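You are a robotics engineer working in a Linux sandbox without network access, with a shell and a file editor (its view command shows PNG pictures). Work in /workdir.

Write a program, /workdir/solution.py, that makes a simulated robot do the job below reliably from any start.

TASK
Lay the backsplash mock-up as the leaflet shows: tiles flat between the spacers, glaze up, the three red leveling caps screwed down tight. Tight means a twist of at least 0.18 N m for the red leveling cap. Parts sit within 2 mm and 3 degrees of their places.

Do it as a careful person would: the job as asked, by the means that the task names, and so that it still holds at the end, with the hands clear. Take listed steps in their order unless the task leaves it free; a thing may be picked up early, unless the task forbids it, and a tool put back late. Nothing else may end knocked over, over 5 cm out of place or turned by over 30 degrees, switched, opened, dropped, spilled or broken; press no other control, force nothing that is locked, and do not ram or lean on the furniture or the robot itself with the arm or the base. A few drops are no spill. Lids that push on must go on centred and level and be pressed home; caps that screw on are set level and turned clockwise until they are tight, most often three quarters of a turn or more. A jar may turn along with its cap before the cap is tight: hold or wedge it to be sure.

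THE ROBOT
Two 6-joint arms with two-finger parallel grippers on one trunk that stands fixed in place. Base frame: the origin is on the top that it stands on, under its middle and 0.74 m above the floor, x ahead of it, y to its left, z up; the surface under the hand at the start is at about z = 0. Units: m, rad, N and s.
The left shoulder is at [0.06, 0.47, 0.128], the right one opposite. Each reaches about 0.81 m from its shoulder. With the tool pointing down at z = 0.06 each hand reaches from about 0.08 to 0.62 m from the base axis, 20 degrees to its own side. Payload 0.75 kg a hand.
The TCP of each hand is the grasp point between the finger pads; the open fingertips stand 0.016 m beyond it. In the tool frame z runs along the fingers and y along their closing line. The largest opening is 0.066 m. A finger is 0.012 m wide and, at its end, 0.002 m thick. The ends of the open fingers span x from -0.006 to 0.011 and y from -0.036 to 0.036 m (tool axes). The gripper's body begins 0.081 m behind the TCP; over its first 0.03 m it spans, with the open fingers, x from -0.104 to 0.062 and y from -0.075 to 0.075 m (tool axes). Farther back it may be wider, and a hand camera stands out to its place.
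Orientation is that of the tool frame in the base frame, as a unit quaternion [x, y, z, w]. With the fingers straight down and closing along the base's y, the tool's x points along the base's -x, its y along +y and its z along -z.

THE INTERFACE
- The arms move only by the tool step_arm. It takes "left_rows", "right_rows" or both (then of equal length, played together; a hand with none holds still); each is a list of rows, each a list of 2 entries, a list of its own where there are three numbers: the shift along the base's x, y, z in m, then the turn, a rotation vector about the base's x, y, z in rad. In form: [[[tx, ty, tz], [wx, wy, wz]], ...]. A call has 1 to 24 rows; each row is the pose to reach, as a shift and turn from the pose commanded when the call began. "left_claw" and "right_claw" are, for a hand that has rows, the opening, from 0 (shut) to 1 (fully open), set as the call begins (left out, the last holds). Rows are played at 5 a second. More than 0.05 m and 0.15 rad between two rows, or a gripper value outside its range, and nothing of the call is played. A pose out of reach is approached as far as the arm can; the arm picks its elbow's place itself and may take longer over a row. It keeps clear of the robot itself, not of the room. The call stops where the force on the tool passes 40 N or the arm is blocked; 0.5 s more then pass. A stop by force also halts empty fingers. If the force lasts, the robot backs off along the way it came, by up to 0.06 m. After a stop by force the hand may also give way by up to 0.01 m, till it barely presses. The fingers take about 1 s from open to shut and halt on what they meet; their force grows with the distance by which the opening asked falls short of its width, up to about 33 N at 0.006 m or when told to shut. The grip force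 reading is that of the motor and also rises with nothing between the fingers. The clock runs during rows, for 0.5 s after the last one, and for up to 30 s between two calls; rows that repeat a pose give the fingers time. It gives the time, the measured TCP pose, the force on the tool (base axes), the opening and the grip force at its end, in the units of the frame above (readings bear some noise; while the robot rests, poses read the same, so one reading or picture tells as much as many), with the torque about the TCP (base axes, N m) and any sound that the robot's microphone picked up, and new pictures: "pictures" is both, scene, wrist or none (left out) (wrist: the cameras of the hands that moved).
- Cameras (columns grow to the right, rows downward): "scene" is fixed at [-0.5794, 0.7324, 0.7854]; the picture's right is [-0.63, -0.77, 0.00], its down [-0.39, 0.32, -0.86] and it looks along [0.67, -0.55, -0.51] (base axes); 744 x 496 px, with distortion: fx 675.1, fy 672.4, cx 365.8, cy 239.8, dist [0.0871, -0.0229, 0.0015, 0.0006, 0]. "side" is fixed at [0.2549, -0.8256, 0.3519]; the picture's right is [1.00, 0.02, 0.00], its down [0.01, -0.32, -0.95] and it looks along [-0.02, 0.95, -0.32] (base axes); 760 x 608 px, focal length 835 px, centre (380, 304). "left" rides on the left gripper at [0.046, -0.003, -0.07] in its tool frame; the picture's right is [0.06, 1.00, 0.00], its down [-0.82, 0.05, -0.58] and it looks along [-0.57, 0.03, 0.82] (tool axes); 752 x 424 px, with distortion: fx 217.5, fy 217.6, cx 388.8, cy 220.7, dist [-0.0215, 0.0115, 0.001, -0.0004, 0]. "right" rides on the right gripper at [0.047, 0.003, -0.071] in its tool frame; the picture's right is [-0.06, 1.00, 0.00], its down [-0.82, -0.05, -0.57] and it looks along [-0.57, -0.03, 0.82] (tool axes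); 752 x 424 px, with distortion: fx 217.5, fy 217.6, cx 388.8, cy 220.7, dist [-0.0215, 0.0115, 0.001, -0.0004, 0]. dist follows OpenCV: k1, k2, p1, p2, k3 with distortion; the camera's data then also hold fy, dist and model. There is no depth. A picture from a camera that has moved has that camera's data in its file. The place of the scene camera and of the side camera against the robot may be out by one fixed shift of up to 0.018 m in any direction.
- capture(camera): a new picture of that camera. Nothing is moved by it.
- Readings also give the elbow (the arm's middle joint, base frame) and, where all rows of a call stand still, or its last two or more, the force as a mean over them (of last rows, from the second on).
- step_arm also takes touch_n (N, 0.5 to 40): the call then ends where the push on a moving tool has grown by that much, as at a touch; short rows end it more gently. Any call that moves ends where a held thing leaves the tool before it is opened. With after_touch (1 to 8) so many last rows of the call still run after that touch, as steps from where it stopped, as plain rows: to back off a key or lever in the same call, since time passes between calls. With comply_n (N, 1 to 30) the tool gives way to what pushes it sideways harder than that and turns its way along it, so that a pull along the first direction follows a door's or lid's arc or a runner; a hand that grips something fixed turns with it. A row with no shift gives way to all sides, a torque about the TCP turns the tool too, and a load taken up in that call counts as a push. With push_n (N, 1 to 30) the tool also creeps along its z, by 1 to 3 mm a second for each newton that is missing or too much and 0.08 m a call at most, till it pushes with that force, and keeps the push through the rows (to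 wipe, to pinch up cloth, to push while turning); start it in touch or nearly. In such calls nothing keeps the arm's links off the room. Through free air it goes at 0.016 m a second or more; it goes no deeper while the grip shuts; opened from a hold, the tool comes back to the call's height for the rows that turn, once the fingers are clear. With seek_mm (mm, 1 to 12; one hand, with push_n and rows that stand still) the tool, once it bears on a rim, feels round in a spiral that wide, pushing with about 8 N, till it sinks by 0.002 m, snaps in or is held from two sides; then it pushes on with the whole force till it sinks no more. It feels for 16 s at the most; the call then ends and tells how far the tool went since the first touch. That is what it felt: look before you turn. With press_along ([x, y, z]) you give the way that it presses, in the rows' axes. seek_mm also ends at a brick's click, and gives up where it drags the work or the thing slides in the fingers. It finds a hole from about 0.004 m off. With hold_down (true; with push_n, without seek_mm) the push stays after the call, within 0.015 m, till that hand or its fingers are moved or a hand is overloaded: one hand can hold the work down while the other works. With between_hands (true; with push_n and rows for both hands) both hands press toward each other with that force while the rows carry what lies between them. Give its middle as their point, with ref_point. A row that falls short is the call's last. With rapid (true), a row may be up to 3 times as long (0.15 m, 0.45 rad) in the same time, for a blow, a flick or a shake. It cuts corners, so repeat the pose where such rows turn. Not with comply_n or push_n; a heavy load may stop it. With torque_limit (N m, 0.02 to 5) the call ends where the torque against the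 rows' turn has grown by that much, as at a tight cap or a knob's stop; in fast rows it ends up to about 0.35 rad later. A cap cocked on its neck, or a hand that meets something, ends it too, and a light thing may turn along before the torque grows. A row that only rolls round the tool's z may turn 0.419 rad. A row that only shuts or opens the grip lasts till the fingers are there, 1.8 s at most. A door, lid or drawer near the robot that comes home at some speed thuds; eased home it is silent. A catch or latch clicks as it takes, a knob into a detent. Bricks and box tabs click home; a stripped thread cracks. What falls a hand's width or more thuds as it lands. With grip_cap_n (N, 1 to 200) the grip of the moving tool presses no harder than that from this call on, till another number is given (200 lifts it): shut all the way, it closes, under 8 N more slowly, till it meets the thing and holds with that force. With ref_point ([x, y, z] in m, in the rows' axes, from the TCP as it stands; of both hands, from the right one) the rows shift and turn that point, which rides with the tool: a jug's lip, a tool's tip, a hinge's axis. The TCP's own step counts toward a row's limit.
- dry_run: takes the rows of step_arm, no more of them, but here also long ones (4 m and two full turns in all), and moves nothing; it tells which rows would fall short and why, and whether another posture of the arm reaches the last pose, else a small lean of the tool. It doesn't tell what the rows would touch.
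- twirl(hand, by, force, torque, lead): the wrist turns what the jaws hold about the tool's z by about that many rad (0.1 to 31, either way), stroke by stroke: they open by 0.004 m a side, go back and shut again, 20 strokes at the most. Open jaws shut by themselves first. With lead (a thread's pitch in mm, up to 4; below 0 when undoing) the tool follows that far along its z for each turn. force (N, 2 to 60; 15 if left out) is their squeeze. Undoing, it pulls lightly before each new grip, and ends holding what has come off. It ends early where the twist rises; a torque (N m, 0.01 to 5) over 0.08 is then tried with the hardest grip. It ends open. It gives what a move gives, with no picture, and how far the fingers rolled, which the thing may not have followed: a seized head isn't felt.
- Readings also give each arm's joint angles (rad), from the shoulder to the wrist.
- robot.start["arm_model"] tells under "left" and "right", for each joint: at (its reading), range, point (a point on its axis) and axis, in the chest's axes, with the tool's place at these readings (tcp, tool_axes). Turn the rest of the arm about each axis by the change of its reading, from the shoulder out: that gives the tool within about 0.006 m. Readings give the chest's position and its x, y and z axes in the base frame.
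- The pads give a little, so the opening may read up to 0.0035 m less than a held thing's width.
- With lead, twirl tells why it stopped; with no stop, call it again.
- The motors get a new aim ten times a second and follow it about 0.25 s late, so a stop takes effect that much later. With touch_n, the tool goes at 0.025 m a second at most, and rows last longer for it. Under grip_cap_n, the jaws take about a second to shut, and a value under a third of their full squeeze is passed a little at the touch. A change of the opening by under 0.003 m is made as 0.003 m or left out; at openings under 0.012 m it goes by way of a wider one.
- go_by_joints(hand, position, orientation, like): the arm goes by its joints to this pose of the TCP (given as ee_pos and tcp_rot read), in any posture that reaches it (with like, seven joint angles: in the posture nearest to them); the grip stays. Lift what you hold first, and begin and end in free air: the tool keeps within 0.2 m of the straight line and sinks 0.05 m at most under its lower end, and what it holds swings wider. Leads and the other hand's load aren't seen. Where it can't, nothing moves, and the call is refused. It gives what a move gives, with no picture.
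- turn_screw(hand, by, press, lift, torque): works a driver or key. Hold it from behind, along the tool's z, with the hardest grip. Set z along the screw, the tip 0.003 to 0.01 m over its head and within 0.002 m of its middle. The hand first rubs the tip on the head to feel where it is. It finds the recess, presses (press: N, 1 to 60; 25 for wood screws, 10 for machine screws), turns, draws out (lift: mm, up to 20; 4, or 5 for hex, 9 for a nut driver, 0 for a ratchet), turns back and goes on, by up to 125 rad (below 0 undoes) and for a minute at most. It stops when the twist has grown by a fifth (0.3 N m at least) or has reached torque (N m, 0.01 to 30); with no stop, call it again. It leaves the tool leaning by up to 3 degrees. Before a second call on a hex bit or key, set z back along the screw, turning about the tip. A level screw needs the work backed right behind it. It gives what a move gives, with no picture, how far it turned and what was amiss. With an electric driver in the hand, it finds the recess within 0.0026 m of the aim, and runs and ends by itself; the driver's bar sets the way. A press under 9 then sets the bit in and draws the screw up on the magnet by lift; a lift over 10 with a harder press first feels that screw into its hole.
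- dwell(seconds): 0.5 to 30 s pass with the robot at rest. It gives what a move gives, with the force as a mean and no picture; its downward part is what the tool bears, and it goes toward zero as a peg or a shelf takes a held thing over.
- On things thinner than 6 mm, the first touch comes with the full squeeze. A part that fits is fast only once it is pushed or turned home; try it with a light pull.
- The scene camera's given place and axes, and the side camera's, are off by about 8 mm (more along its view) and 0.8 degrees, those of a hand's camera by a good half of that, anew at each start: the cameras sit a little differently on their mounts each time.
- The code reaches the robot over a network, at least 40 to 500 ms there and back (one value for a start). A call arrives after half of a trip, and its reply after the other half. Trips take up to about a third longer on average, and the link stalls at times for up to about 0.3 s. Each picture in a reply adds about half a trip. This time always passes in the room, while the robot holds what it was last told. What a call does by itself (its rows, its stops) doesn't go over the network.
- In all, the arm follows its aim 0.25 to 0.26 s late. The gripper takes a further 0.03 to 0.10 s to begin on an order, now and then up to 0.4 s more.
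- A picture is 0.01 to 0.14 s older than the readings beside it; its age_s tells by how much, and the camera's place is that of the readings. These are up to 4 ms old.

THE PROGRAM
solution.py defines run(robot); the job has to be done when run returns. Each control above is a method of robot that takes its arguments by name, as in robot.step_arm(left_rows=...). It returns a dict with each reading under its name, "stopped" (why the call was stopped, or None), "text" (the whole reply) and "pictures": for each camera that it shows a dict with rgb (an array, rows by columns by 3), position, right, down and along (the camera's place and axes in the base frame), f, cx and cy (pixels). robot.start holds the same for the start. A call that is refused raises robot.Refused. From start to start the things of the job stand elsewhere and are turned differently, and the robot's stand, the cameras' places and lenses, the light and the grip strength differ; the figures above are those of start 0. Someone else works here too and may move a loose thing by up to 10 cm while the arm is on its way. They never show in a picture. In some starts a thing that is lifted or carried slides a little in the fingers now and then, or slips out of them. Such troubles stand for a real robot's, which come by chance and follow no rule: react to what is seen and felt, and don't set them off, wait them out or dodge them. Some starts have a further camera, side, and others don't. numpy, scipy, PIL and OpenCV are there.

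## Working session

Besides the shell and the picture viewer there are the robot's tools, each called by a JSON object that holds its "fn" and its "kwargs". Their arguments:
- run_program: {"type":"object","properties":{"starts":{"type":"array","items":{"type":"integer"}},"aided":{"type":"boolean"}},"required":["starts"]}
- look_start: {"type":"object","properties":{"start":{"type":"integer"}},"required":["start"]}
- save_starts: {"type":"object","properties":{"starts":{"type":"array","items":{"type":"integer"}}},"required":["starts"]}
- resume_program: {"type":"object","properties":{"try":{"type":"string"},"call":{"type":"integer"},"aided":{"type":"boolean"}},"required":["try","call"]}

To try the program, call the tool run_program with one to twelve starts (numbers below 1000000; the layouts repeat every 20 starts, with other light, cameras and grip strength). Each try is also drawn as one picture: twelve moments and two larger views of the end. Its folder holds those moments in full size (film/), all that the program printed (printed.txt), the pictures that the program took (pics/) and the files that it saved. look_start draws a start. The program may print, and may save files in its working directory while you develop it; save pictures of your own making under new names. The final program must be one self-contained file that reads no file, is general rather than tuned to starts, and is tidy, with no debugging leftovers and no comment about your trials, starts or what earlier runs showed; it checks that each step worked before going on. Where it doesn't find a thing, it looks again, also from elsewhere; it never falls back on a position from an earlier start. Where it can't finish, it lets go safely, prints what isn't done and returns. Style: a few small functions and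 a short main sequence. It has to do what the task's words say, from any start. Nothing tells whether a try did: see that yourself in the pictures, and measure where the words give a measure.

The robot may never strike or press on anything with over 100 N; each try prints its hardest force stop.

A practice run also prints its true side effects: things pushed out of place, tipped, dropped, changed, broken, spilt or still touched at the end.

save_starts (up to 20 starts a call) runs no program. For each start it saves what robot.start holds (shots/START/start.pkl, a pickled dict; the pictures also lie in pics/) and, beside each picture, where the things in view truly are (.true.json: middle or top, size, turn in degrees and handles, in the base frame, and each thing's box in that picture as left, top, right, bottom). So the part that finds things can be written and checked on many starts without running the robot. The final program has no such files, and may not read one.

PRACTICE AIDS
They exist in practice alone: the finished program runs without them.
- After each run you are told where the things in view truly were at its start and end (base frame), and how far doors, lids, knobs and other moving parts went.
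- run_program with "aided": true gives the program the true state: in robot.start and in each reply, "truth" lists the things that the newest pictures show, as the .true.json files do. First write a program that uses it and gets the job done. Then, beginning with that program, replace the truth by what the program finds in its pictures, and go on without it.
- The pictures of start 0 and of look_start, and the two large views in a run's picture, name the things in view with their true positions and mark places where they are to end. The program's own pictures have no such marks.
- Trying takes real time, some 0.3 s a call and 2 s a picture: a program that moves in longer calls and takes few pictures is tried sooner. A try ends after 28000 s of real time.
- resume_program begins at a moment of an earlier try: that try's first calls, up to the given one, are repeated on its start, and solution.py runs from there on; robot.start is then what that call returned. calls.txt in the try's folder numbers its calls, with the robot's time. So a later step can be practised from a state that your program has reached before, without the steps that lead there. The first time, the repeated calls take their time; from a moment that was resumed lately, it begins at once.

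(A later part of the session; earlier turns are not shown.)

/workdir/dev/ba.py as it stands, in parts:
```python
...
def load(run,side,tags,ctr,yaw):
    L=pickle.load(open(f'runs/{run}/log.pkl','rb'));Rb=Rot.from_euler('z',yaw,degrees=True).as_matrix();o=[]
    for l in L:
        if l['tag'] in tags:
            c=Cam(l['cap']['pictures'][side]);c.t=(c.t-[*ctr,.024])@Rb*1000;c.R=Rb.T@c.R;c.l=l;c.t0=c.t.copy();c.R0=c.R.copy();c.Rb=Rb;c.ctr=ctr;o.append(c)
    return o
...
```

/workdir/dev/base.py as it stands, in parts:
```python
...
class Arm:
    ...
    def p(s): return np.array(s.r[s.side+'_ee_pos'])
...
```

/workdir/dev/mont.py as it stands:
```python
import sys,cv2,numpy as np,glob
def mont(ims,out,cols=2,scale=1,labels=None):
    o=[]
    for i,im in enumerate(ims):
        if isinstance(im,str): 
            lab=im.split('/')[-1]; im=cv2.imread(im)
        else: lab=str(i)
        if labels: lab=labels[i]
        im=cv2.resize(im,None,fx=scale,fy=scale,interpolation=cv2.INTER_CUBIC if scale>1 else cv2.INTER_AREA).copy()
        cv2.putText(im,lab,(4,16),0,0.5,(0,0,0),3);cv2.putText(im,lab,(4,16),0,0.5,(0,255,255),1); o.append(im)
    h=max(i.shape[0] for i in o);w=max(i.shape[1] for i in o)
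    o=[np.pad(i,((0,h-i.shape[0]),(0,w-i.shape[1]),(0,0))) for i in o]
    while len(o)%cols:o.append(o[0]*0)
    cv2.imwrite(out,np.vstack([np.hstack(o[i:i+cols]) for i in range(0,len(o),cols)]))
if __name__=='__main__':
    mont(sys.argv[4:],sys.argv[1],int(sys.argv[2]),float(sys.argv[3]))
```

View /workdir/pics/a.png

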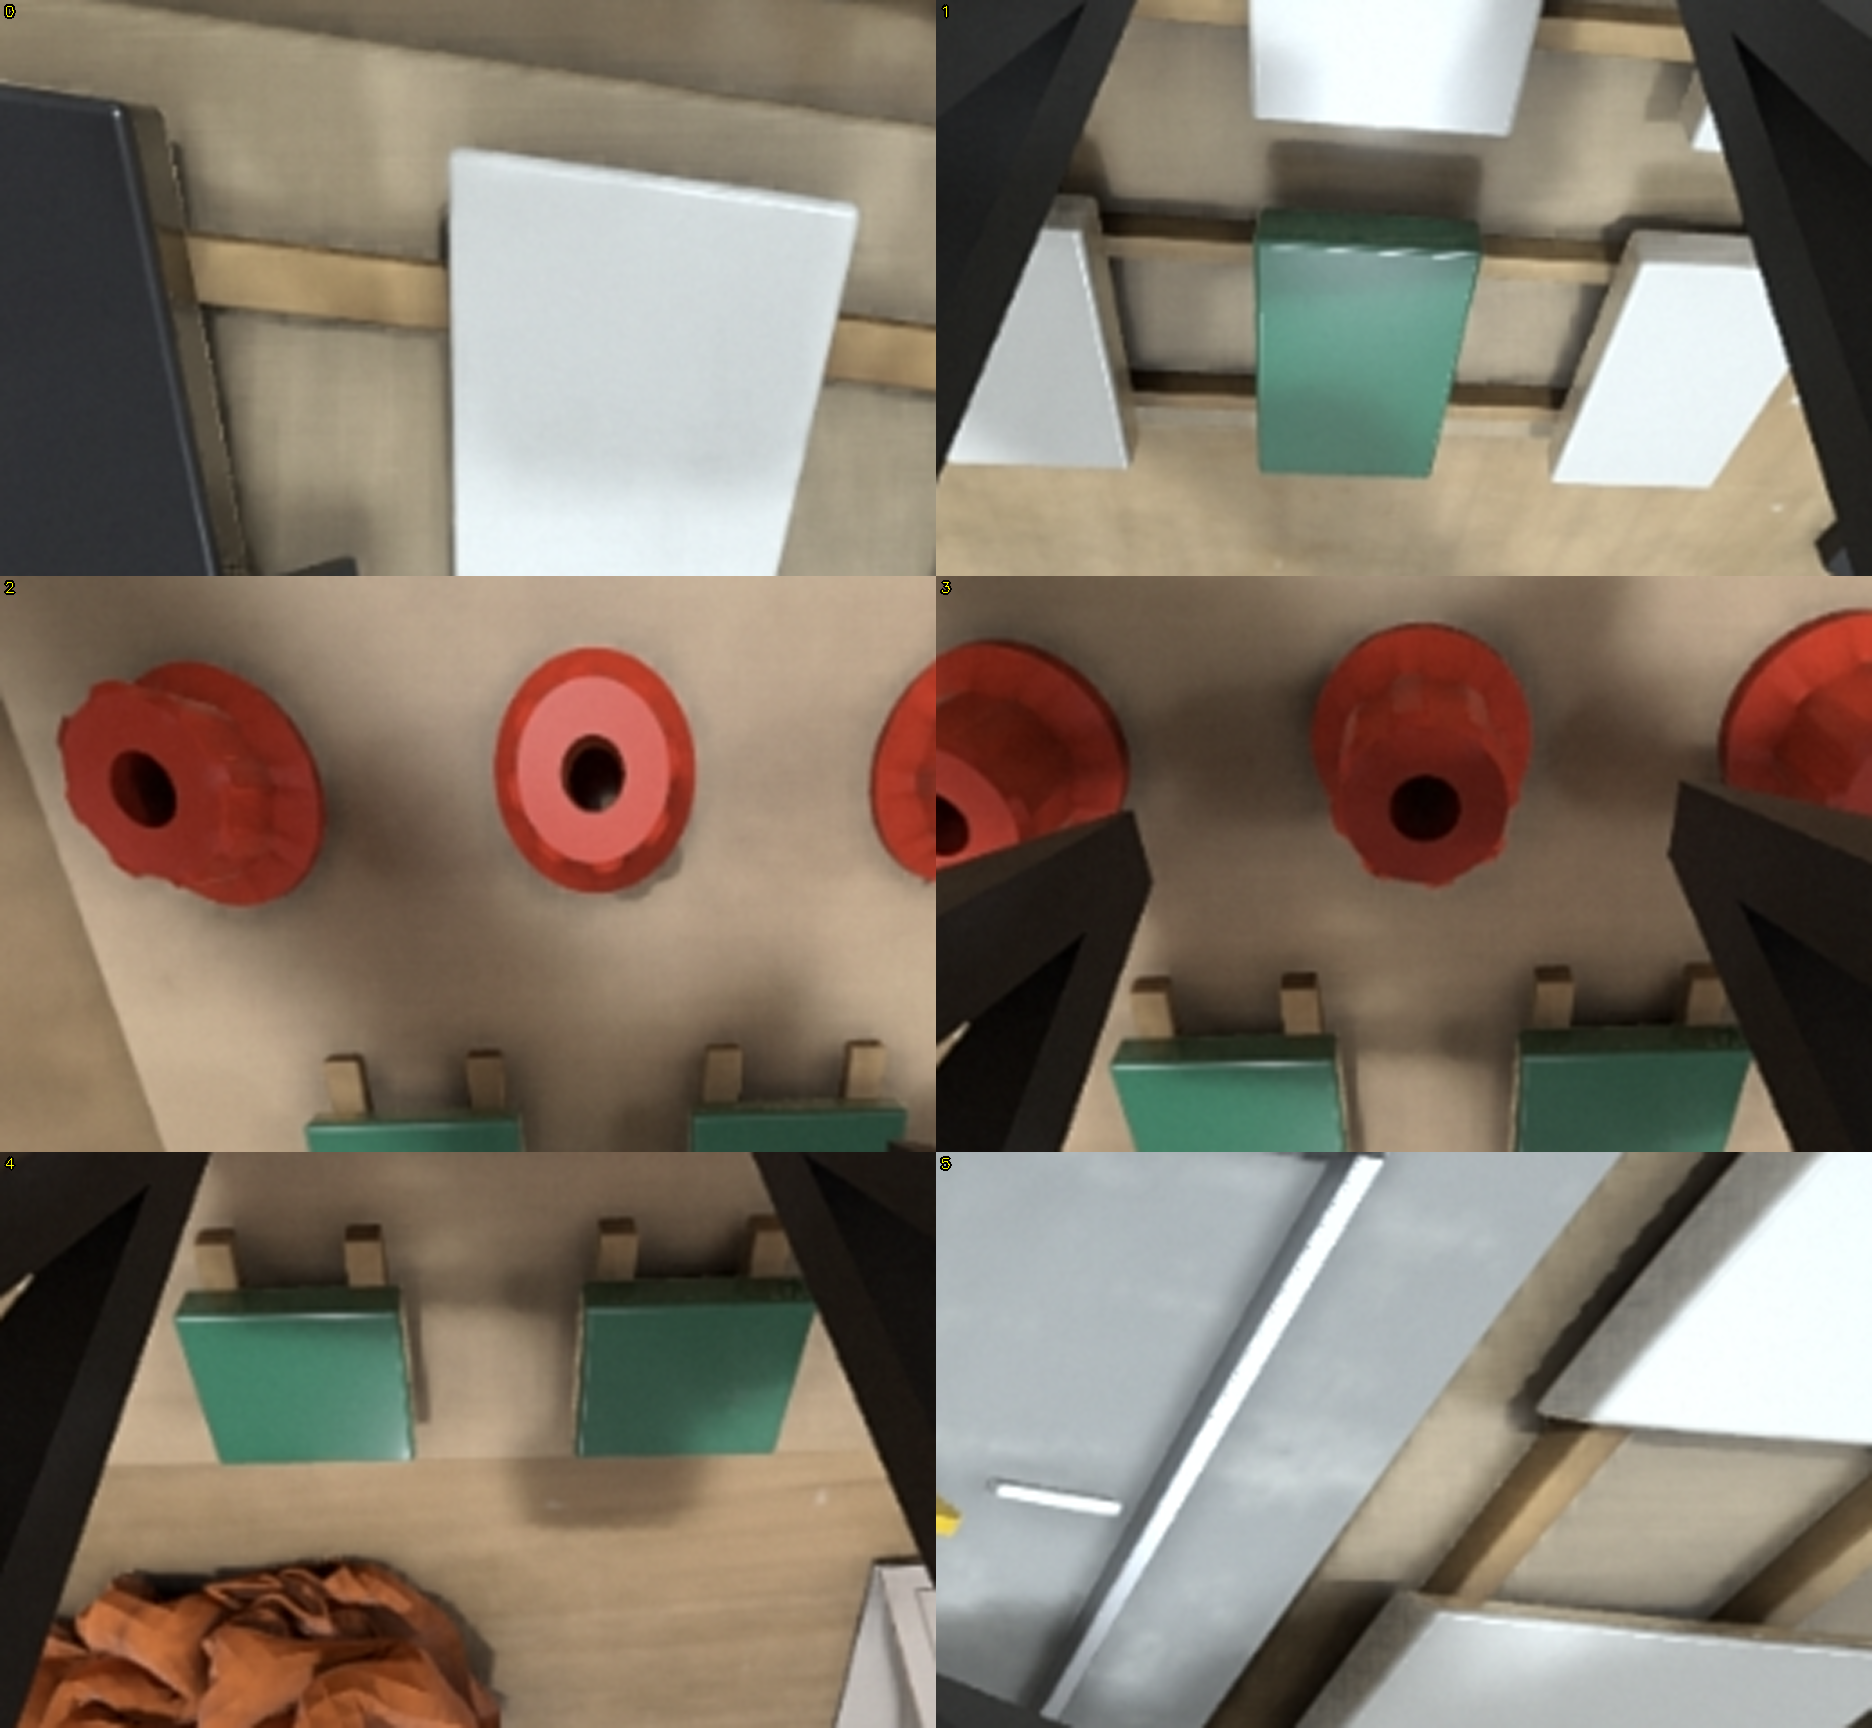

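```bash
cd /workdir; cat > dev/p1.py <<'EOF'
"""Lay the backsplash mock-up: seven tiles between the spacers, then three leveling caps.

Lengths are in mm and angles in rad. Poses are 4 x 4 matrices. The board's frame lies on the
bed in the middle of the tile field, x along the rows and y away from the label. A tile's
frame lies in the middle of its glaze, a cap's in the middle of its top.
"""
import itertools
from collections import namedtuple

import cv2
import numpy as np
from numpy.linalg import inv, norm
from scipy.spatial.transform import Rotation

DEG = np.pi / 180
BRIGHT = np.array([1, 1, 1]) / 3
COOL = np.array([-0.8, -0.8, 1.6])
BLUE = np.array([0, 0.3, 0.7])
GREEN = np.array([-1.0, 1.0, 0])
RED = np.array([1.0, -0.6, -0.4])

Kind = namedtuple("Kind", "name length width height colour")
WHITE = Kind("white tile", 99, 48, 10, BLUE)
ACCENT = Kind("green accent tile", 99, 48, 10, GREEN)
HALF = Kind("green half tile", 48, 48, 10, GREEN)
CAP = Kind("leveling cap", 37, 37, 33, RED)

BED_Z = 28.0
RIM = 5.0
TIP = 16.0
STRAP_TOP = 35.0
STRAPS = [(0, 25.5), (-51, -25.5), (51, -25.5)]
# Spacers and trim as middle x, middle y, half length in x, half length in y.
SPACERS = ([(x, y, 10.8, 1) for x in (-84.2, -25.1, 25.1, 84.2) for y in (-25.5, 25.5)]
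           + [(x, y, 1, 13.8) for x, y in ((0, 51), (0, -51), (51, 0), (-51, 0))])
TRIM = [(0, 77.3, 101.3, 1.75), (0, -77.3, 101.3, 1.75), (103, 0, 1.75, 75.6), (-103, 0, 1.75, 75.6)]
OUTLINE = (0, -4.75, 140, 110)
LABEL = (0, -99.2, 75.3, 8.05)


# ---------------------------------------------------------------- poses

def pose(turn=(0, 0, 0), shift=(0, 0, 0)):
    matrix = np.eye(4)
    matrix[:3, :3] = cv2.Rodrigues(np.array(turn, float))[0]
    matrix[:3, 3] = shift
    return matrix


def flat(x=0, y=0, z=0, yaw=0):
    return pose((0, 0, yaw), (x, y, z))


def moved(frame, points):
    return np.asarray(points, float) @ frame[:3, :3].T + frame[:3, 3]


def turn_of(frame):
    return Rotation.from_matrix(frame[:3, :3]).as_rotvec()


def yaw_of(frame):
    return np.arctan2(frame[1, 0], frame[0, 0])


def tilt_of(frame):
    return np.arccos(min(1.0, abs(frame[2, 2])))


def wrap(angle, period=2 * np.pi):
    return (angle + period / 2) % period - period / 2


# ---------------------------------------------------------------- pictures

class View:
    """A hand camera's picture, with the camera's pose and a mask of what the fingers leave free."""

    def __init__(self, picture, camera=None):
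        self.rgb = cv2.GaussianBlur(picture["rgb"].astype(np.float32), (0, 0), 0.6)
        self.focal = np.array([picture["f"], picture.get("fy", picture["f"])])
        self.centre = np.array([picture["cx"], picture["cy"]])
        self.dist = picture.get("dist", np.zeros(5))
        self.camera = camera
        self.free = np.pad(np.ones(np.array(self.rgb.shape[:2]) - 6, np.float32), 3)

    def pixels(self, points):
        """Pixels of points in the camera's frame."""
        xy = np.clip(points[..., :2] / np.maximum(points[..., 2:], 1), -3, 3)
        x, y, r = xy[..., 0], xy[..., 1], (xy ** 2).sum(-1)
        k1, k2, p1, p2, k3 = self.dist
        gain = 1 + r * (k1 + r * (k2 + r * k3))
        bent = np.stack([x * gain + 2 * p1 * x * y + p2 * (r + 2 * x * x),
                         y * gain + 2 * p2 * x * y + p1 * (r + 2 * y * y)], -1)
        return bent * self.focal + self.centre

    def sample(self, pixels):
        """Colours at a grid of pixels, and whether they are in free view."""
        grid = pixels.astype(np.float32)
        return (cv2.remap(self.rgb, grid, None, cv2.INTER_CUBIC, borderMode=cv2.BORDER_REPLICATE),
                cv2.remap(self.free, grid, None, cv2.INTER_NEAREST))

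    def plan(self, frame, half, step):
        """The picture as laid on the x-y plane of a frame, out to +-half."""
        x, y = np.meshgrid(np.arange(-half, half + 1, step), np.arange(-half, half + 1, step))
        points = np.stack([x, y, 0 * x], -1)
        return self.sample(self.pixels(moved(inv(self.camera) @ frame, points)))

    def hide_fingers(self, mount, opening):
        rows, columns = self.free.shape
        for side in (-1, 1):
            corners = np.array([(-18, 2, -26), (-2.5, -2, 17), (10.5, -2, 17), (10.5, 4, 17), (19, 18, -16)])
            rim = self.pixels(moved(inv(mount), (corners + (0, opening / 2, 0)) * (1, side, 1)))
            edge = columns * (side > 0)
            around = [(edge, rim[-1, 1] - 14), (edge, rows), (rim[0, 0], rows)]
            cv2.fillPoly(self.free, [np.vstack([rim, around]).astype(np.int32)], 0)


# ---------------------------------------------------------------- edge models
# An edge model has a row for each point: place, tangent, outward way, and the colour
# that is stronger inside the edge than outside it.

def line(start, end, outward, colour, spacing=2.5):
    start, end = np.array(start, float), np.array(end, float)
    length = norm(end - start)
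    share = np.linspace(0.08, 0.92, max(2, int(length / spacing)))[:, None]
    rest = np.r_[(end - start) / length, outward, colour]
    return np.c_[start + share * (end - start), np.tile(rest, (len(share), 1))]


def sides(box, z, eye):
    """For each side of a level rectangle: its ends, its outward way, and whether it faces the eye."""
    x, y, a, b = box
    for nx, ny in ((1, 0), (-1, 0), (0, 1), (0, -1)):
        middle, half = np.array([x + nx * a, y + ny * b, z]), np.array([abs(ny) * a, abs(nx) * b, 0])
        yield middle - half, middle + half, (nx, ny, 0), (eye - middle) @ (nx, ny, 0) > 0


def placed(frame, edges):
    turn = frame[:3, :3].T
    return np.c_[moved(frame, edges[:, :3]), edges[:, 3:6] @ turn, edges[:, 6:9] @ turn, edges[:, 9:]]


def unhidden(edges, eye, things):
    """The edge points that none of the things, given as (kind, frame), hides from the eye."""
    for kind, frame in things:
        half = np.array([kind.length, kind.width, kind.height]) / 2
        inside = inv(frame @ flat(z=-half[2]))
        start = moved(inside, eye)
        way = moved(inside, edges[:, :3]) - start + 1e-9
        bounds = (np.array([-half - 1, half + (1, 1, -0.5)])[:, None] - start) / way
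        enter, leave = bounds.min(0).max(1), bounds.max(0).min(1)
        edges = edges[(enter > leave) | (enter > 1)]
    return edges


def finger_edges(opening):
    edges = []
    for side in (-1, 1):
        def at(x, y, z):
            return x, side * (opening / 2 + y), z
        edges += [line(at(0, -0.2, TIP), at(7.5, -0.2, TIP), (0, -side, 0), -BRIGHT, 0.7),
                  line(at(-1.04, -0.2, TIP), at(-16.83, 4.25, -26), (0, -side, 0), -BRIGHT, 1.7),
                  line(at(8.45, 2.41, TIP), at(15.11, 17.57, -18), (1, 0, 0), -BRIGHT, 1.5)]
    return np.vstack(edges)


def tile_edges(kind, eye):
    box = (0, 0, kind.length / 2 - 0.3, kind.width / 2 - 0.3)
    edges = []
    for start, end, outward, facing in sides(box, -0.3, eye):
        crease = facing and kind.colour is GREEN
        edges.append(line(start, end, outward, kind.colour + crease * BRIGHT / 2, 2))
    return np.vstack(edges)


def cap_edges(eye):
    angle = np.arange(0, 360, 6) * DEG
    outward = np.c_[np.cos(angle), np.sin(angle), 0 * angle]
    tangent = np.c_[-np.sin(angle), np.cos(angle), 0 * angle]
    hole = np.c_[outward * 6, tangent, outward, np.tile((-1, 0, 0), (len(angle), 1))]
    rim = outward * 18.5
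    rim[:, 2] = np.where(((eye - rim) * outward).sum(1) > 0, -33, -31)
    on_top = rim + (eye - rim) * np.linspace(0, 1, 12)[:, None, None] * (-rim[:, 2:] / (eye[2] - rim[:, 2:]))
    seen = norm(on_top[..., :2], axis=-1).min(0) > 15.5
    return np.vstack([hole[::2], np.c_[rim, tangent, outward, np.tile(RED, (len(angle), 1))][seen]])


def part_edges(kind, eye):
    return cap_edges(eye) if kind is CAP else tile_edges(kind, eye)


def board_edges(eye, fine=True):
    edges = [line(a, b, out, COOL, 3) for a, b, out, _ in sides(OUTLINE, 0, eye)]
    edges += [line(a, b, out, -COOL, 3) for a, b, out, _ in sides(LABEL, 0, eye)]
    for box in (SPACERS + TRIM) * fine:
        edges += [line(a, b, out, BRIGHT, 2 if box in SPACERS else 3)
                  for a, b, out, facing in sides(box, RIM + 0.3, eye) if not facing and norm(b - a) > 10]
    return np.vstack(edges)


# ---------------------------------------------------------------- fitting

def measure(view, edges, reach):
    """Look across each edge point (camera's frame) for the edge: pixel, normal, strength, in view."""
    here = view.pixels(edges[:, :3])
    tangent = view.pixels(edges[:, :3] + 0.1 * edges[:, 3:6]) - here
    normal = tangent[:, ::-1] * (1, -1) / (norm(tangent, axis=1, keepdims=True) + 1e-12)
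    normal *= np.sign(((view.pixels(edges[:, :3] + 0.1 * edges[:, 6:9]) - here) * normal).sum(1))[:, None]
    steps = np.arange(-reach - 1, reach + 1.1, 0.5)
    colours, free = view.sample(here[:, None] + steps[:, None] * normal[:, None])
    profile = np.einsum("nsc,nc->ns", colours, edges[:, 9:])
    slope = (profile[:, :-2] - profile[:, 2:]) * free[:, 1:-1]
    before, middle, after, steps = slope[:, :-2], slope[:, 1:-1], slope[:, 2:], steps[2:-2]
    peaks = np.where((middle >= before) & (middle > after), middle, 0)
    best = np.arange(len(edges)), (peaks * np.exp(-0.7 * (steps / reach) ** 2)).argmax(1)
    bend = np.minimum(before[best] - 2 * middle[best] + after[best], -1e-6)
    offset = steps[best[1]] + np.clip(0.25 * (before[best] - after[best]) / bend, -0.5, 0.5)
    return here + offset[:, None] * normal, normal, peaks[best], free[:, len(steps) // 2 + 2] > 0


Fit = namedtuple("Fit", "frame hits share")


def fit(shots, start, doubt, reaches, prior=None):
    """Fit a frame, given in the camera's, to (view, edges) pairs; doubt holds it near the prior."""
    view, frame = shots[0][0], start
    prior = start if prior is None else prior
    points = np.vstack([edges[:, :3] for _, edges in shots])
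    nudges = np.array([np.eye(4)] + [pose(d[:3], d[3:]) for d in np.diag([1e-5] * 3 + [1e-3] * 3)])
    for reach in reaches:
        found = [measure(shot, placed(frame, edges), reach) for shot, edges in shots]
        target, normal, strength, free = map(np.concatenate, zip(*found))
        trust = np.clip((strength - 3) / 6, 0, 1) * free
        for _ in range(4):
            frames = frame @ nudges
            shifted = points @ frames[:, :3, :3].transpose(0, 2, 1) + frames[:, None, :3, 3]
            misses = ((view.pixels(shifted) - target) * normal).sum(-1)
            slopes = (misses[1:] - misses[0]).T / ([1e-5] * 3 + [1e-3] * 3)
            weight = trust / (1 + (misses[0] / (reach / 4)) ** 2) / (reach / 2) ** 2
            off = inv(prior) @ frame
            step = np.linalg.solve(slopes.T * weight @ slopes + np.diag(np.power(doubt, -2.0)),
                                   -slopes.T @ (weight * misses[0]) - np.r_[turn_of(off), off[:3, 3]] / np.square(doubt))
            frame = frame @ pose(step[:3], step[3:])
    hits = (trust * (abs(misses[0]) < 0.8)).sum()
    return Fit(frame, hits, hits / max(1, free.sum()))


def spread(tilt, yaw, across, height):
    return np.array([tilt * DEG, tilt * DEG, yaw * DEG, across, across, height], float)


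def likely_shifts(view, edges, frame, shifts, count):
    """Those of the shifts of a frame that lay its edges best on the picture's."""
    edges = placed(frame, edges)
    here, normal = view.pixels(edges[:, :3]), measure(view, edges, 1)[1]
    pixels = view.pixels(edges[:, :3] + (shifts @ frame[:3, :3].T)[:, None])
    (inner, free), (outer, _) = view.sample(pixels - 2 * normal), view.sample(pixels + 2 * normal)
    score = (np.clip(np.einsum("knc,nc->kn", inner - outer, edges[:, 9:]), -20, 40) * free).sum(1)
    return [frame @ pose(shift=shift) for shift in shifts[np.argsort(-score)[:count]]]


def grid(*axes):
    return np.array(list(itertools.product(*axes)), float)


def fit_mount(shots, nominal):
    """The camera's true pose on the hand, from the fingers' outlines in (view, opening) pairs."""
    shots = [(view, finger_edges(opening)) for view, opening in shots]
    steps = np.arange(-16, 17, 2)
    starts = likely_shifts(*shots[0], inv(nominal), grid(steps, steps, steps), 6)
    fits = [fit(shots, start, spread(0.6, 0.6, 8, 8), (5, 3, 2, 1.5, 1.5), inv(nominal)) for start in starts]
    best = max(fits, key=lambda result: result.hits)
    return best._replace(frame=inv(best.frame))


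def fit_board(view, guess, laid, others, doubt):
    """The board's pose near a guess. Laid parts are given in its frame, others in the base's."""
    eye = moved(inv(guess), view.camera[:3, 3])
    others = [(kind, inv(guess) @ frame) for kind, frame in others]
    edges = [unhidden(board_edges(eye), eye, laid + others)]
    for index, (kind, frame) in enumerate(laid):
        outline = placed(frame, part_edges(kind, moved(inv(frame), eye)))[::2]
        edges.append(unhidden(outline, eye, others + [part for part in laid if part[0] is CAP and kind is not CAP]))
    shots, prior = [(view, np.vstack(edges))], inv(view.camera) @ guess
    coarse = [(view, unhidden(board_edges(eye, False), eye, laid + others))]
    steps = np.linspace(-2, 2, 17) * doubt[3]
    starts = [prior, fit(coarse, prior, doubt, (16, 12, 8, 5, 3)).frame]
    starts += likely_shifts(*shots[0], prior, grid(steps, steps, (-doubt[5], 0, doubt[5])), 2)
    best = max((fit(shots, start, doubt, (6, 4, 3, 2, 1.5), prior) for start in starts), key=lambda result: result.hits)
    return best._replace(frame=view.camera @ best.frame)


def fit_part(view, kind, guess, doubt, others=()):
    """A tile's or a cap's pose near a guess."""
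    eye, prior = moved(inv(guess), view.camera[:3, 3]), inv(view.camera) @ guess
    edges = unhidden(part_edges(kind, eye), eye, [(other, inv(guess) @ frame) for other, frame in others])
    if len(edges) < 20:
        return Fit(guess, 0, 0)
    steps = np.linspace(-2, 2, 11)
    starts = [prior] + likely_shifts(view, edges, prior, grid(steps * doubt[3], steps * doubt[4], steps[1::2] * doubt[5]), 2)
    best = max((fit([(view, edges)], start, doubt, (6, 4, 3, 2, 1.5), prior) for start in starts), key=lambda result: result.hits)
    return best._replace(frame=view.camera @ best.frame)


# ---------------------------------------------------------------- searching

def search_board(view, around):
    """A rough pose of the board: a grey rectangle with a yellow label, on warm wood."""
    half, step = 320, 4
    colours, free = view.plan(flat(*around, BED_Z), half, step)
    warmth = np.log((colours[..., :2].clip(0).mean(-1) + 10) / (colours[..., 2].clip(0) + 10))
    level = np.percentile(warmth[free > 0], (10, 75)).mean()
    grey = (np.clip((level - warmth) / 0.08, -1, 1) * free).astype(np.float32)
    x, y = np.meshgrid(*[np.arange(-200, 201, step)] * 2)
    best = (-np.inf,)
    for yaw in np.arange(0, 360, 3) * DEG:
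        along, across = x * np.cos(yaw) + y * np.sin(yaw), y * np.cos(yaw) - x * np.sin(yaw)

        def within(box, margin=0):
            return 1.0 * (abs(along - box[0]) < box[2] + margin) * (abs(across - box[1]) < box[3] + margin)
        pattern = 2 * within(OUTLINE) - within(OUTLINE, 14) - 0.7 * within(OUTLINE, -30) - 2 * within(LABEL)
        _, score, _, (column, row) = cv2.minMaxLoc(cv2.filter2D(grey, -1, pattern, borderType=cv2.BORDER_CONSTANT))
        best = max(best, (score, column * step - half, row * step - half, yaw))
    return flat(around[0] + best[1], around[1] + best[2], BED_Z, best[3])


def search_tiles(view, kind, around, z, half=220):
    """Rough poses of rectangles of a tile's size and colour that stand out on all four sides."""
    step, found = 2, []
    a, b = kind.length // 2 // step, kind.width // 2 // step
    for yaw in np.arange(0, 90 if kind is HALF else 180, 5) * DEG:
        frame = flat(*around, z, yaw)
        colours, free = view.plan(frame, half, step)
        tone = (colours @ kind.colour).astype(np.float32)
        contrast = []
        for axis, reach, length in ((1, a, b), (0, b, a)):
            window = (1, 2 * length - 5) if axis else (2 * length - 5, 1)
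            seen = np.roll(free, 2, axis) * np.roll(free, -2, axis)
            rise = np.clip(np.roll(tone, -2, axis) - np.roll(tone, 2, axis), -50, 50) * seen
            rise = cv2.blur(rise, window) / np.maximum(cv2.blur(seen, window), 0.5)
            contrast += [np.roll(rise, reach, axis), -np.roll(rise, -reach, axis)]
        score = np.min(contrast, 0) + 0.3 * np.mean(contrast, 0)
        for row, column in zip(*np.nonzero((score == cv2.dilate(score, np.ones((15, 15)))) & (np.min(contrast, 0) > 8))):
            found.append((score[row, column], frame @ flat(column * step - half, row * step - half)))
    return distinct([frame for _, frame in sorted(found, key=lambda item: -item[0])])


def search_caps(view, around, z, half=220):
    """Rough poses of caps: dark holes in red tops."""
    colours, free = view.plan(flat(*around, z), half, 1)
    red, rest = colours[..., 0], colours[..., 1:].mean(-1)
    ring = cv2.circle(np.zeros((23, 23), np.float32), (11, 11), 9, 1, 1)
    all_red = cv2.filter2D(((red > 1.45 * rest + 10) & (free > 0)).astype(np.float32), -1, ring / ring.sum())
    dark = 1 - cv2.blur(red, (5, 5)) / (cv2.filter2D(red, -1, ring / ring.sum()) + 1)
    score = (dark * (all_red > 0.9)).astype(np.float32)
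    rows, columns = np.nonzero((score == cv2.dilate(score, np.ones((21, 21)))) & (score > 0.35))
    order = np.argsort(-score[rows, columns])
    return distinct([flat(around[0] + columns[i] - half, around[1] + rows[i] - half, z) for i in order])


def distinct(frames, apart=25):
    kept = []
    for frame in frames:
        if all(norm((frame - other)[:2, 3]) > apart for other in kept):
            kept.append(frame)
    return kept
EOF
cat > dev/tv.py <<'EOF'
import sys,pickle,json,time; sys.path.insert(0,'dev')
from p1 import *
from mont import mont
np.set_printoptions(suppress=True,linewidth=200,precision=2)
def reading(d,side):
    T=np.eye(4);T[:3,:3]=Rotation.from_quat(d[side+'_tcp_rot']).as_matrix();T[:3,3]=np.array(d[side+'_ee_pos'])*1000;return T
def campose(p):
    T=np.eye(4);u,_,v=np.linalg.svd(np.array([p['right'],p['down'],p['along']],float).T);T[:3,:3]=u@v;T[:3,3]=np.array(p['position'])*1000;return T
def draw(view,items,sc=2):
    im=view.rgb[:,:,::-1]*(0.6+0.4*view.free[...,None]);im=cv2.resize(im.clip(0,255).astype(np.uint8),None,fx=sc,fy=sc,interpolation=cv2.INTER_CUBIC)
    for T,e,col in items:
        for u in view.pixels(moved(inv(view.camera)@T,e[:,:3])):
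            cv2.circle(im,tuple(np.round(((u+.5)*sc-.5)*16).astype(int)),12,col,-1,cv2.LINE_AA,4)
    return im
def eye(v,T): return moved(inv(T),v.camera[:3,3])
if __name__=='__main__':
    ims=[]
    for s in range(20):
        d=pickle.load(open(f'shots/{s}/start.pkl','rb'))
        for side in('left','right'):
            t0=time.time();p=d['pictures'][side];Xn=inv(reading(d,side))@campose(p);w=d[side+'_opening']*1000
            v=View(p);m=fit_mount([(v,w)],Xn);t1=time.time()
            v.camera=reading(d,side)@m.frame;v.hide_fingers(m.frame,w)
            g=search_board(v,(320,0));t2=time.time();b=fit_board(v,g,[],[],spread(4,3,8,12));t3=time.time()
            tr=[t for t in json.load(open(f'shots/{s}/pics/000_right.true.json'))['things'] if 'backer' in t['name']][0]
            print(s,side[0],np.degrees(turn_of(m.frame@inv(Xn))),(m.frame-Xn)[:3,3].round(1),'%.2f'%m.share,'| board',(b.frame[:3,3]-[*np.array(tr['centre'][:2])*1000,28]).round(0),'yaw %.1f tilt %.1f hits %d %.2f'%(wrap(yaw_of(b.frame)-tr['yaw']*DEG)/DEG,tilt_of(b.frame)/DEG,b.hits,b.share),'t %.1f %.1f %.1f'%(t1-t0,t2-t1,t3-t2))
            if s<3: ims.append(draw(v,[(b.frame,board_edges(eye(v,b.frame)),(0,0,255)),(reading(d,side),finger_edges(w),(0,255,0))],1.3))
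    mont(ims,'pics/a.png',2)
EOF
python dev/tv.py
```

```text
0 l [-0.12  0.33 -0.41] [ 9.5 -2.6 -8.7] 1.00 | board [-4.  3.  6.] yaw 1.5 tilt 3.3 hits 447 0.83 t 0.1 0.2 0.2
0 r [ 0.23 -0.27  0.16] [  3.7   2.6 -10.7] 0.98 | board [17.  9.  4.] yaw 0.0 tilt 3.1 hits 600 0.97 t 0.1 0.2 0.1
1 l [-0.24  0.39  0.04] [4.2 2.7 1. ] 0.82 | board [ 4. -2. -1.] yaw -2.1 tilt 1.7 hits 525 0.92 t 0.1 0.2 0.2
1 r [ 0.15 -0.18 -0.03] [-1.8 -0.6 -0.8] 0.98 | board [-10.   4.   4.] yaw 5.2 tilt 1.2 hits 548 0.90 t 0.1 0.2 0.1
2 l [-0.3  -0.03  0.4 ] [-2.8 -1.7  4. ] 0.93 | board [-10.  -8.   2.] yaw 0.8 tilt 2.9 hits 596 0.84 t 0.1 0.2 0.2
2 r [ 0.27  0.03 -0.27] [-2.9  2.1  6.9] 1.00 | board [ 99. -10.  -5.] yaw 177.0 tilt 5.1 hits 95 0.19 t 0.1 0.2 0.1
3 l [0.02 0.06 0.15] [ 3.  -4.6 -7.8] 0.91 | board [ 3. 15. -4.] yaw -1.1 tilt 3.6 hits 598 0.84 t 0.1 0.2 0.1
3 r [ 0.14 -0.3  -0.06] [ 1.1  1.9 -1.6] 0.99 | board [9. 3. 4.] yaw -0.7 tilt 0.5 hits 570 0.93 t 0.1 0.2 0.1
4 l [-0.37 -0.21  0.02] [ 1.1 -1.1 -6. ] 0.80 | board [13.  9. -1.] yaw -176.5 tilt 2.5 hits 278 0.54 t 0.1 0.2 0.1
4 r [-0.13  0.31 -0.24] [ 0.9  0.9 -2.9] 0.98 | board [  9. -10.  -4.] yaw 179.2 tilt 2.0 hits 396 0.81 t 0.1 0.2 0.1
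5 l [-0.49 -0.3  -0.1 ] [ 4.  -0.6 -5.9] 0.82 | board [ 7. -6. -2.] yaw 1.0 tilt 2.4 hits 452 0.83 t 0.1 0.2 0.1
5 r [-0.79  0.48 -0.4 ] [-5.   2.1  6.6] 0.95 | board [-13. -18.  -2.] yaw 2.7 tilt 1.8 hits 216 0.78 t 0.1 0.2 0.2
6 l [0.1  0.   0.02] [ 2.4  3.9 -0.4] 0.83 | board [-6.  8.  4.] yaw -0.5 tilt 3.7 hits 411 0.80 t 0.1 0.2 0.2
6 r [ 0.05 -0.39 -0.24] [-2.3 -6.8  3.1] 0.99 | board [72. 12. -8.] yaw 173.1 tilt 3.1 hits 134 0.29 t 0.1 0.2 0.1
7 l [ 0.31  0.07 -0.59] [-8.9  2.7  6.4] 0.85 | board [ 4. -7. -1.] yaw -0.3 tilt 1.5 hits 435 0.93 t 0.1 0.2 0.1
7 r [ 0.24 -0.27  0.24] [-4.1  2.   7.2] 0.99 | board [ 1. -1.  4.] yaw -2.1 tilt 1.6 hits 290 0.81 t 0.1 0.2 0.2
8 l [-0.04  0.38 -0.84] [-2.9 -2.2  2.9] 0.88 | board [ 0.  2. -2.] yaw -2.6 tilt 1.7 hits 448 0.87 t 0.1 0.2 0.2
8 r [0.12 0.13 0.23] [-3.9 -1.4 -0.4] 0.96 | board [  8. -10.   7.] yaw -3.7 tilt 3.1 hits 263 0.70 t 0.1 0.2 0.2
9 l [-0.4   0.1   0.14] [ 2.8 -3.4 -5.4] 0.86 | board [-9. -9.  7.] yaw -0.9 tilt 3.8 hits 441 0.77 t 0.1 0.2 0.2
9 r [ 0.36 -0.24 -0.43] [ 5.4  2.6 -0.2] 0.99 | board [ 14. -24.  -9.] yaw -2.1 tilt 3.6 hits 633 0.88 t 0.1 0.2 0.2
10 l [-0.38  0.09 -0.67] [ 5.9  3.6 -6. ] 0.79 | board [-10.  16.   1.] yaw -0.6 tilt 2.6 hits 475 0.85 t 0.1 0.2 0.1
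10 r [0.13 0.07 0.29] [-0.4 -3.7 13.9] 1.00 | board [ 1. 11.  4.] yaw 1.7 tilt 1.6 hits 472 0.80 t 0.1 0.2 0.2
11 l [ 0.16  0.25 -0.25] [ 2.9 -3.4 -3.2] 0.87 | board [  5. -10.   4.] yaw 1.0 tilt 1.4 hits 432 0.87 t 0.1 0.2 0.2
11 r [0.16 0.23 0.3 ] [1.7 5.1 1.5] 0.99 | board [26. 13.  6.] yaw -3.7 tilt 2.5 hits 471 0.80 t 0.1 0.2 0.1
12 l [-0.02 -0.23 -0.72] [-4.  -1.4 -1.8] 0.82 | board [ -6. -19.   6.] yaw 1.4 tilt 2.8 hits 460 0.95 t 0.1 0.2 0.2
12 r [ 0.28  0.14 -0.19] [-3.3 -1.8  6.7] 1.00 | board [-13.  -4.   3.] yaw 6.1 tilt 1.7 hits 432 0.83 t 0.1 0.2 0.1
13 l [-0.65  0.16 -0.32] [ 4.  -0.8 -4.1] 0.86 | board [-10. -21.  12.] yaw 1.9 tilt 4.3 hits 455 0.92 t 0.1 0.2 0.2
13 r [ 0.3   0.12 -0.4 ] [ 0.2  0.3 -3.1] 0.98 | board [ 21. -25. -12.] yaw -0.0 tilt 4.4 hits 443 0.77 t 0.1 0.2 0.1
14 l [-0.34  0.07 -0.08] [ 3.9  0.7 -3.1] 0.82 | board [-3. -5.  5.] yaw 0.0 tilt 2.1 hits 476 0.89 t 0.1 0.2 0.1
14 r [0.3  0.15 0.15] [2.4 3.6 5.7] 0.99 | board [46.  4.  3.] yaw 0.6 tilt 1.4 hits 296 0.50 t 0.1 0.2 0.2
15 l [ 0.05  0.2  -0.34] [0.7 0.1 2.8] 0.74 | board [12. -2. -2.] yaw -0.4 tilt 2.6 hits 464 0.80 t 0.1 0.2 0.1
15 r [ 0.09 -0.57  0.4 ] [ 3.8  2.9 -0.4] 0.98 | board [-10.  -5.   7.] yaw 0.8 tilt 4.4 hits 308 0.70 t 0.1 0.2 0.2
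16 l [-0.57  0.21 -0.07] [ 2.2 -2.5 -3.2] 0.97 | board [-3. -1.  5.] yaw 1.5 tilt 1.7 hits 454 0.89 t 0.1 0.2 0.2
16 r [ 0.53  0.07 -0.03] [-8.8 -2.  11. ] 1.00 | board [ 9.  4. -0.] yaw -2.8 tilt 0.5 hits 361 0.77 t 0.1 0.2 0.1
17 l [-0.95 -0.07  0.31] [-1.3 -0.4  2.1] 0.90 | board [-10.  22.  -3.] yaw -5.9 tilt 1.6 hits 355 0.86 t 0.1 0.2 0.2
17 r [ 0.14  0.1  -0.02] [-1.  -3.2  6.2] 1.00 | board [19.  6. -0.] yaw -1.1 tilt 2.6 hits 476 0.78 t 0.1 0.2 0.1
18 l [-0.48 -0.17 -0.07] [-3.7  5.9  2.4] 0.87 | board [ -3. -16.   5.] yaw -1.1 tilt 1.3 hits 427 0.86 t 0.1 0.2 0.2
18 r [ 0.2  -0.33 -0.02] [-0.9  2.3 -2.2] 1.00 | board [31. -9.  0.] yaw 2.4 tilt 3.1 hits 343 0.59 t 0.1 0.2 0.2
19 l [-0.31  0.09  0.12] [ 4.7 -4.2 -2. ] 0.93 | board [ 6.  9. -3.] yaw -2.2 tilt 2.4 hits 650 0.90 t 0.1 0.2 0.1
19 r [-0.39 -0.13  0.54] [ 0.9  1.9 -2.9] 0.98 | board [-12.   0.   3.] yaw 1.8 tilt 2.8 hits 614 0.94 t 0.1 0.2 0.2
```

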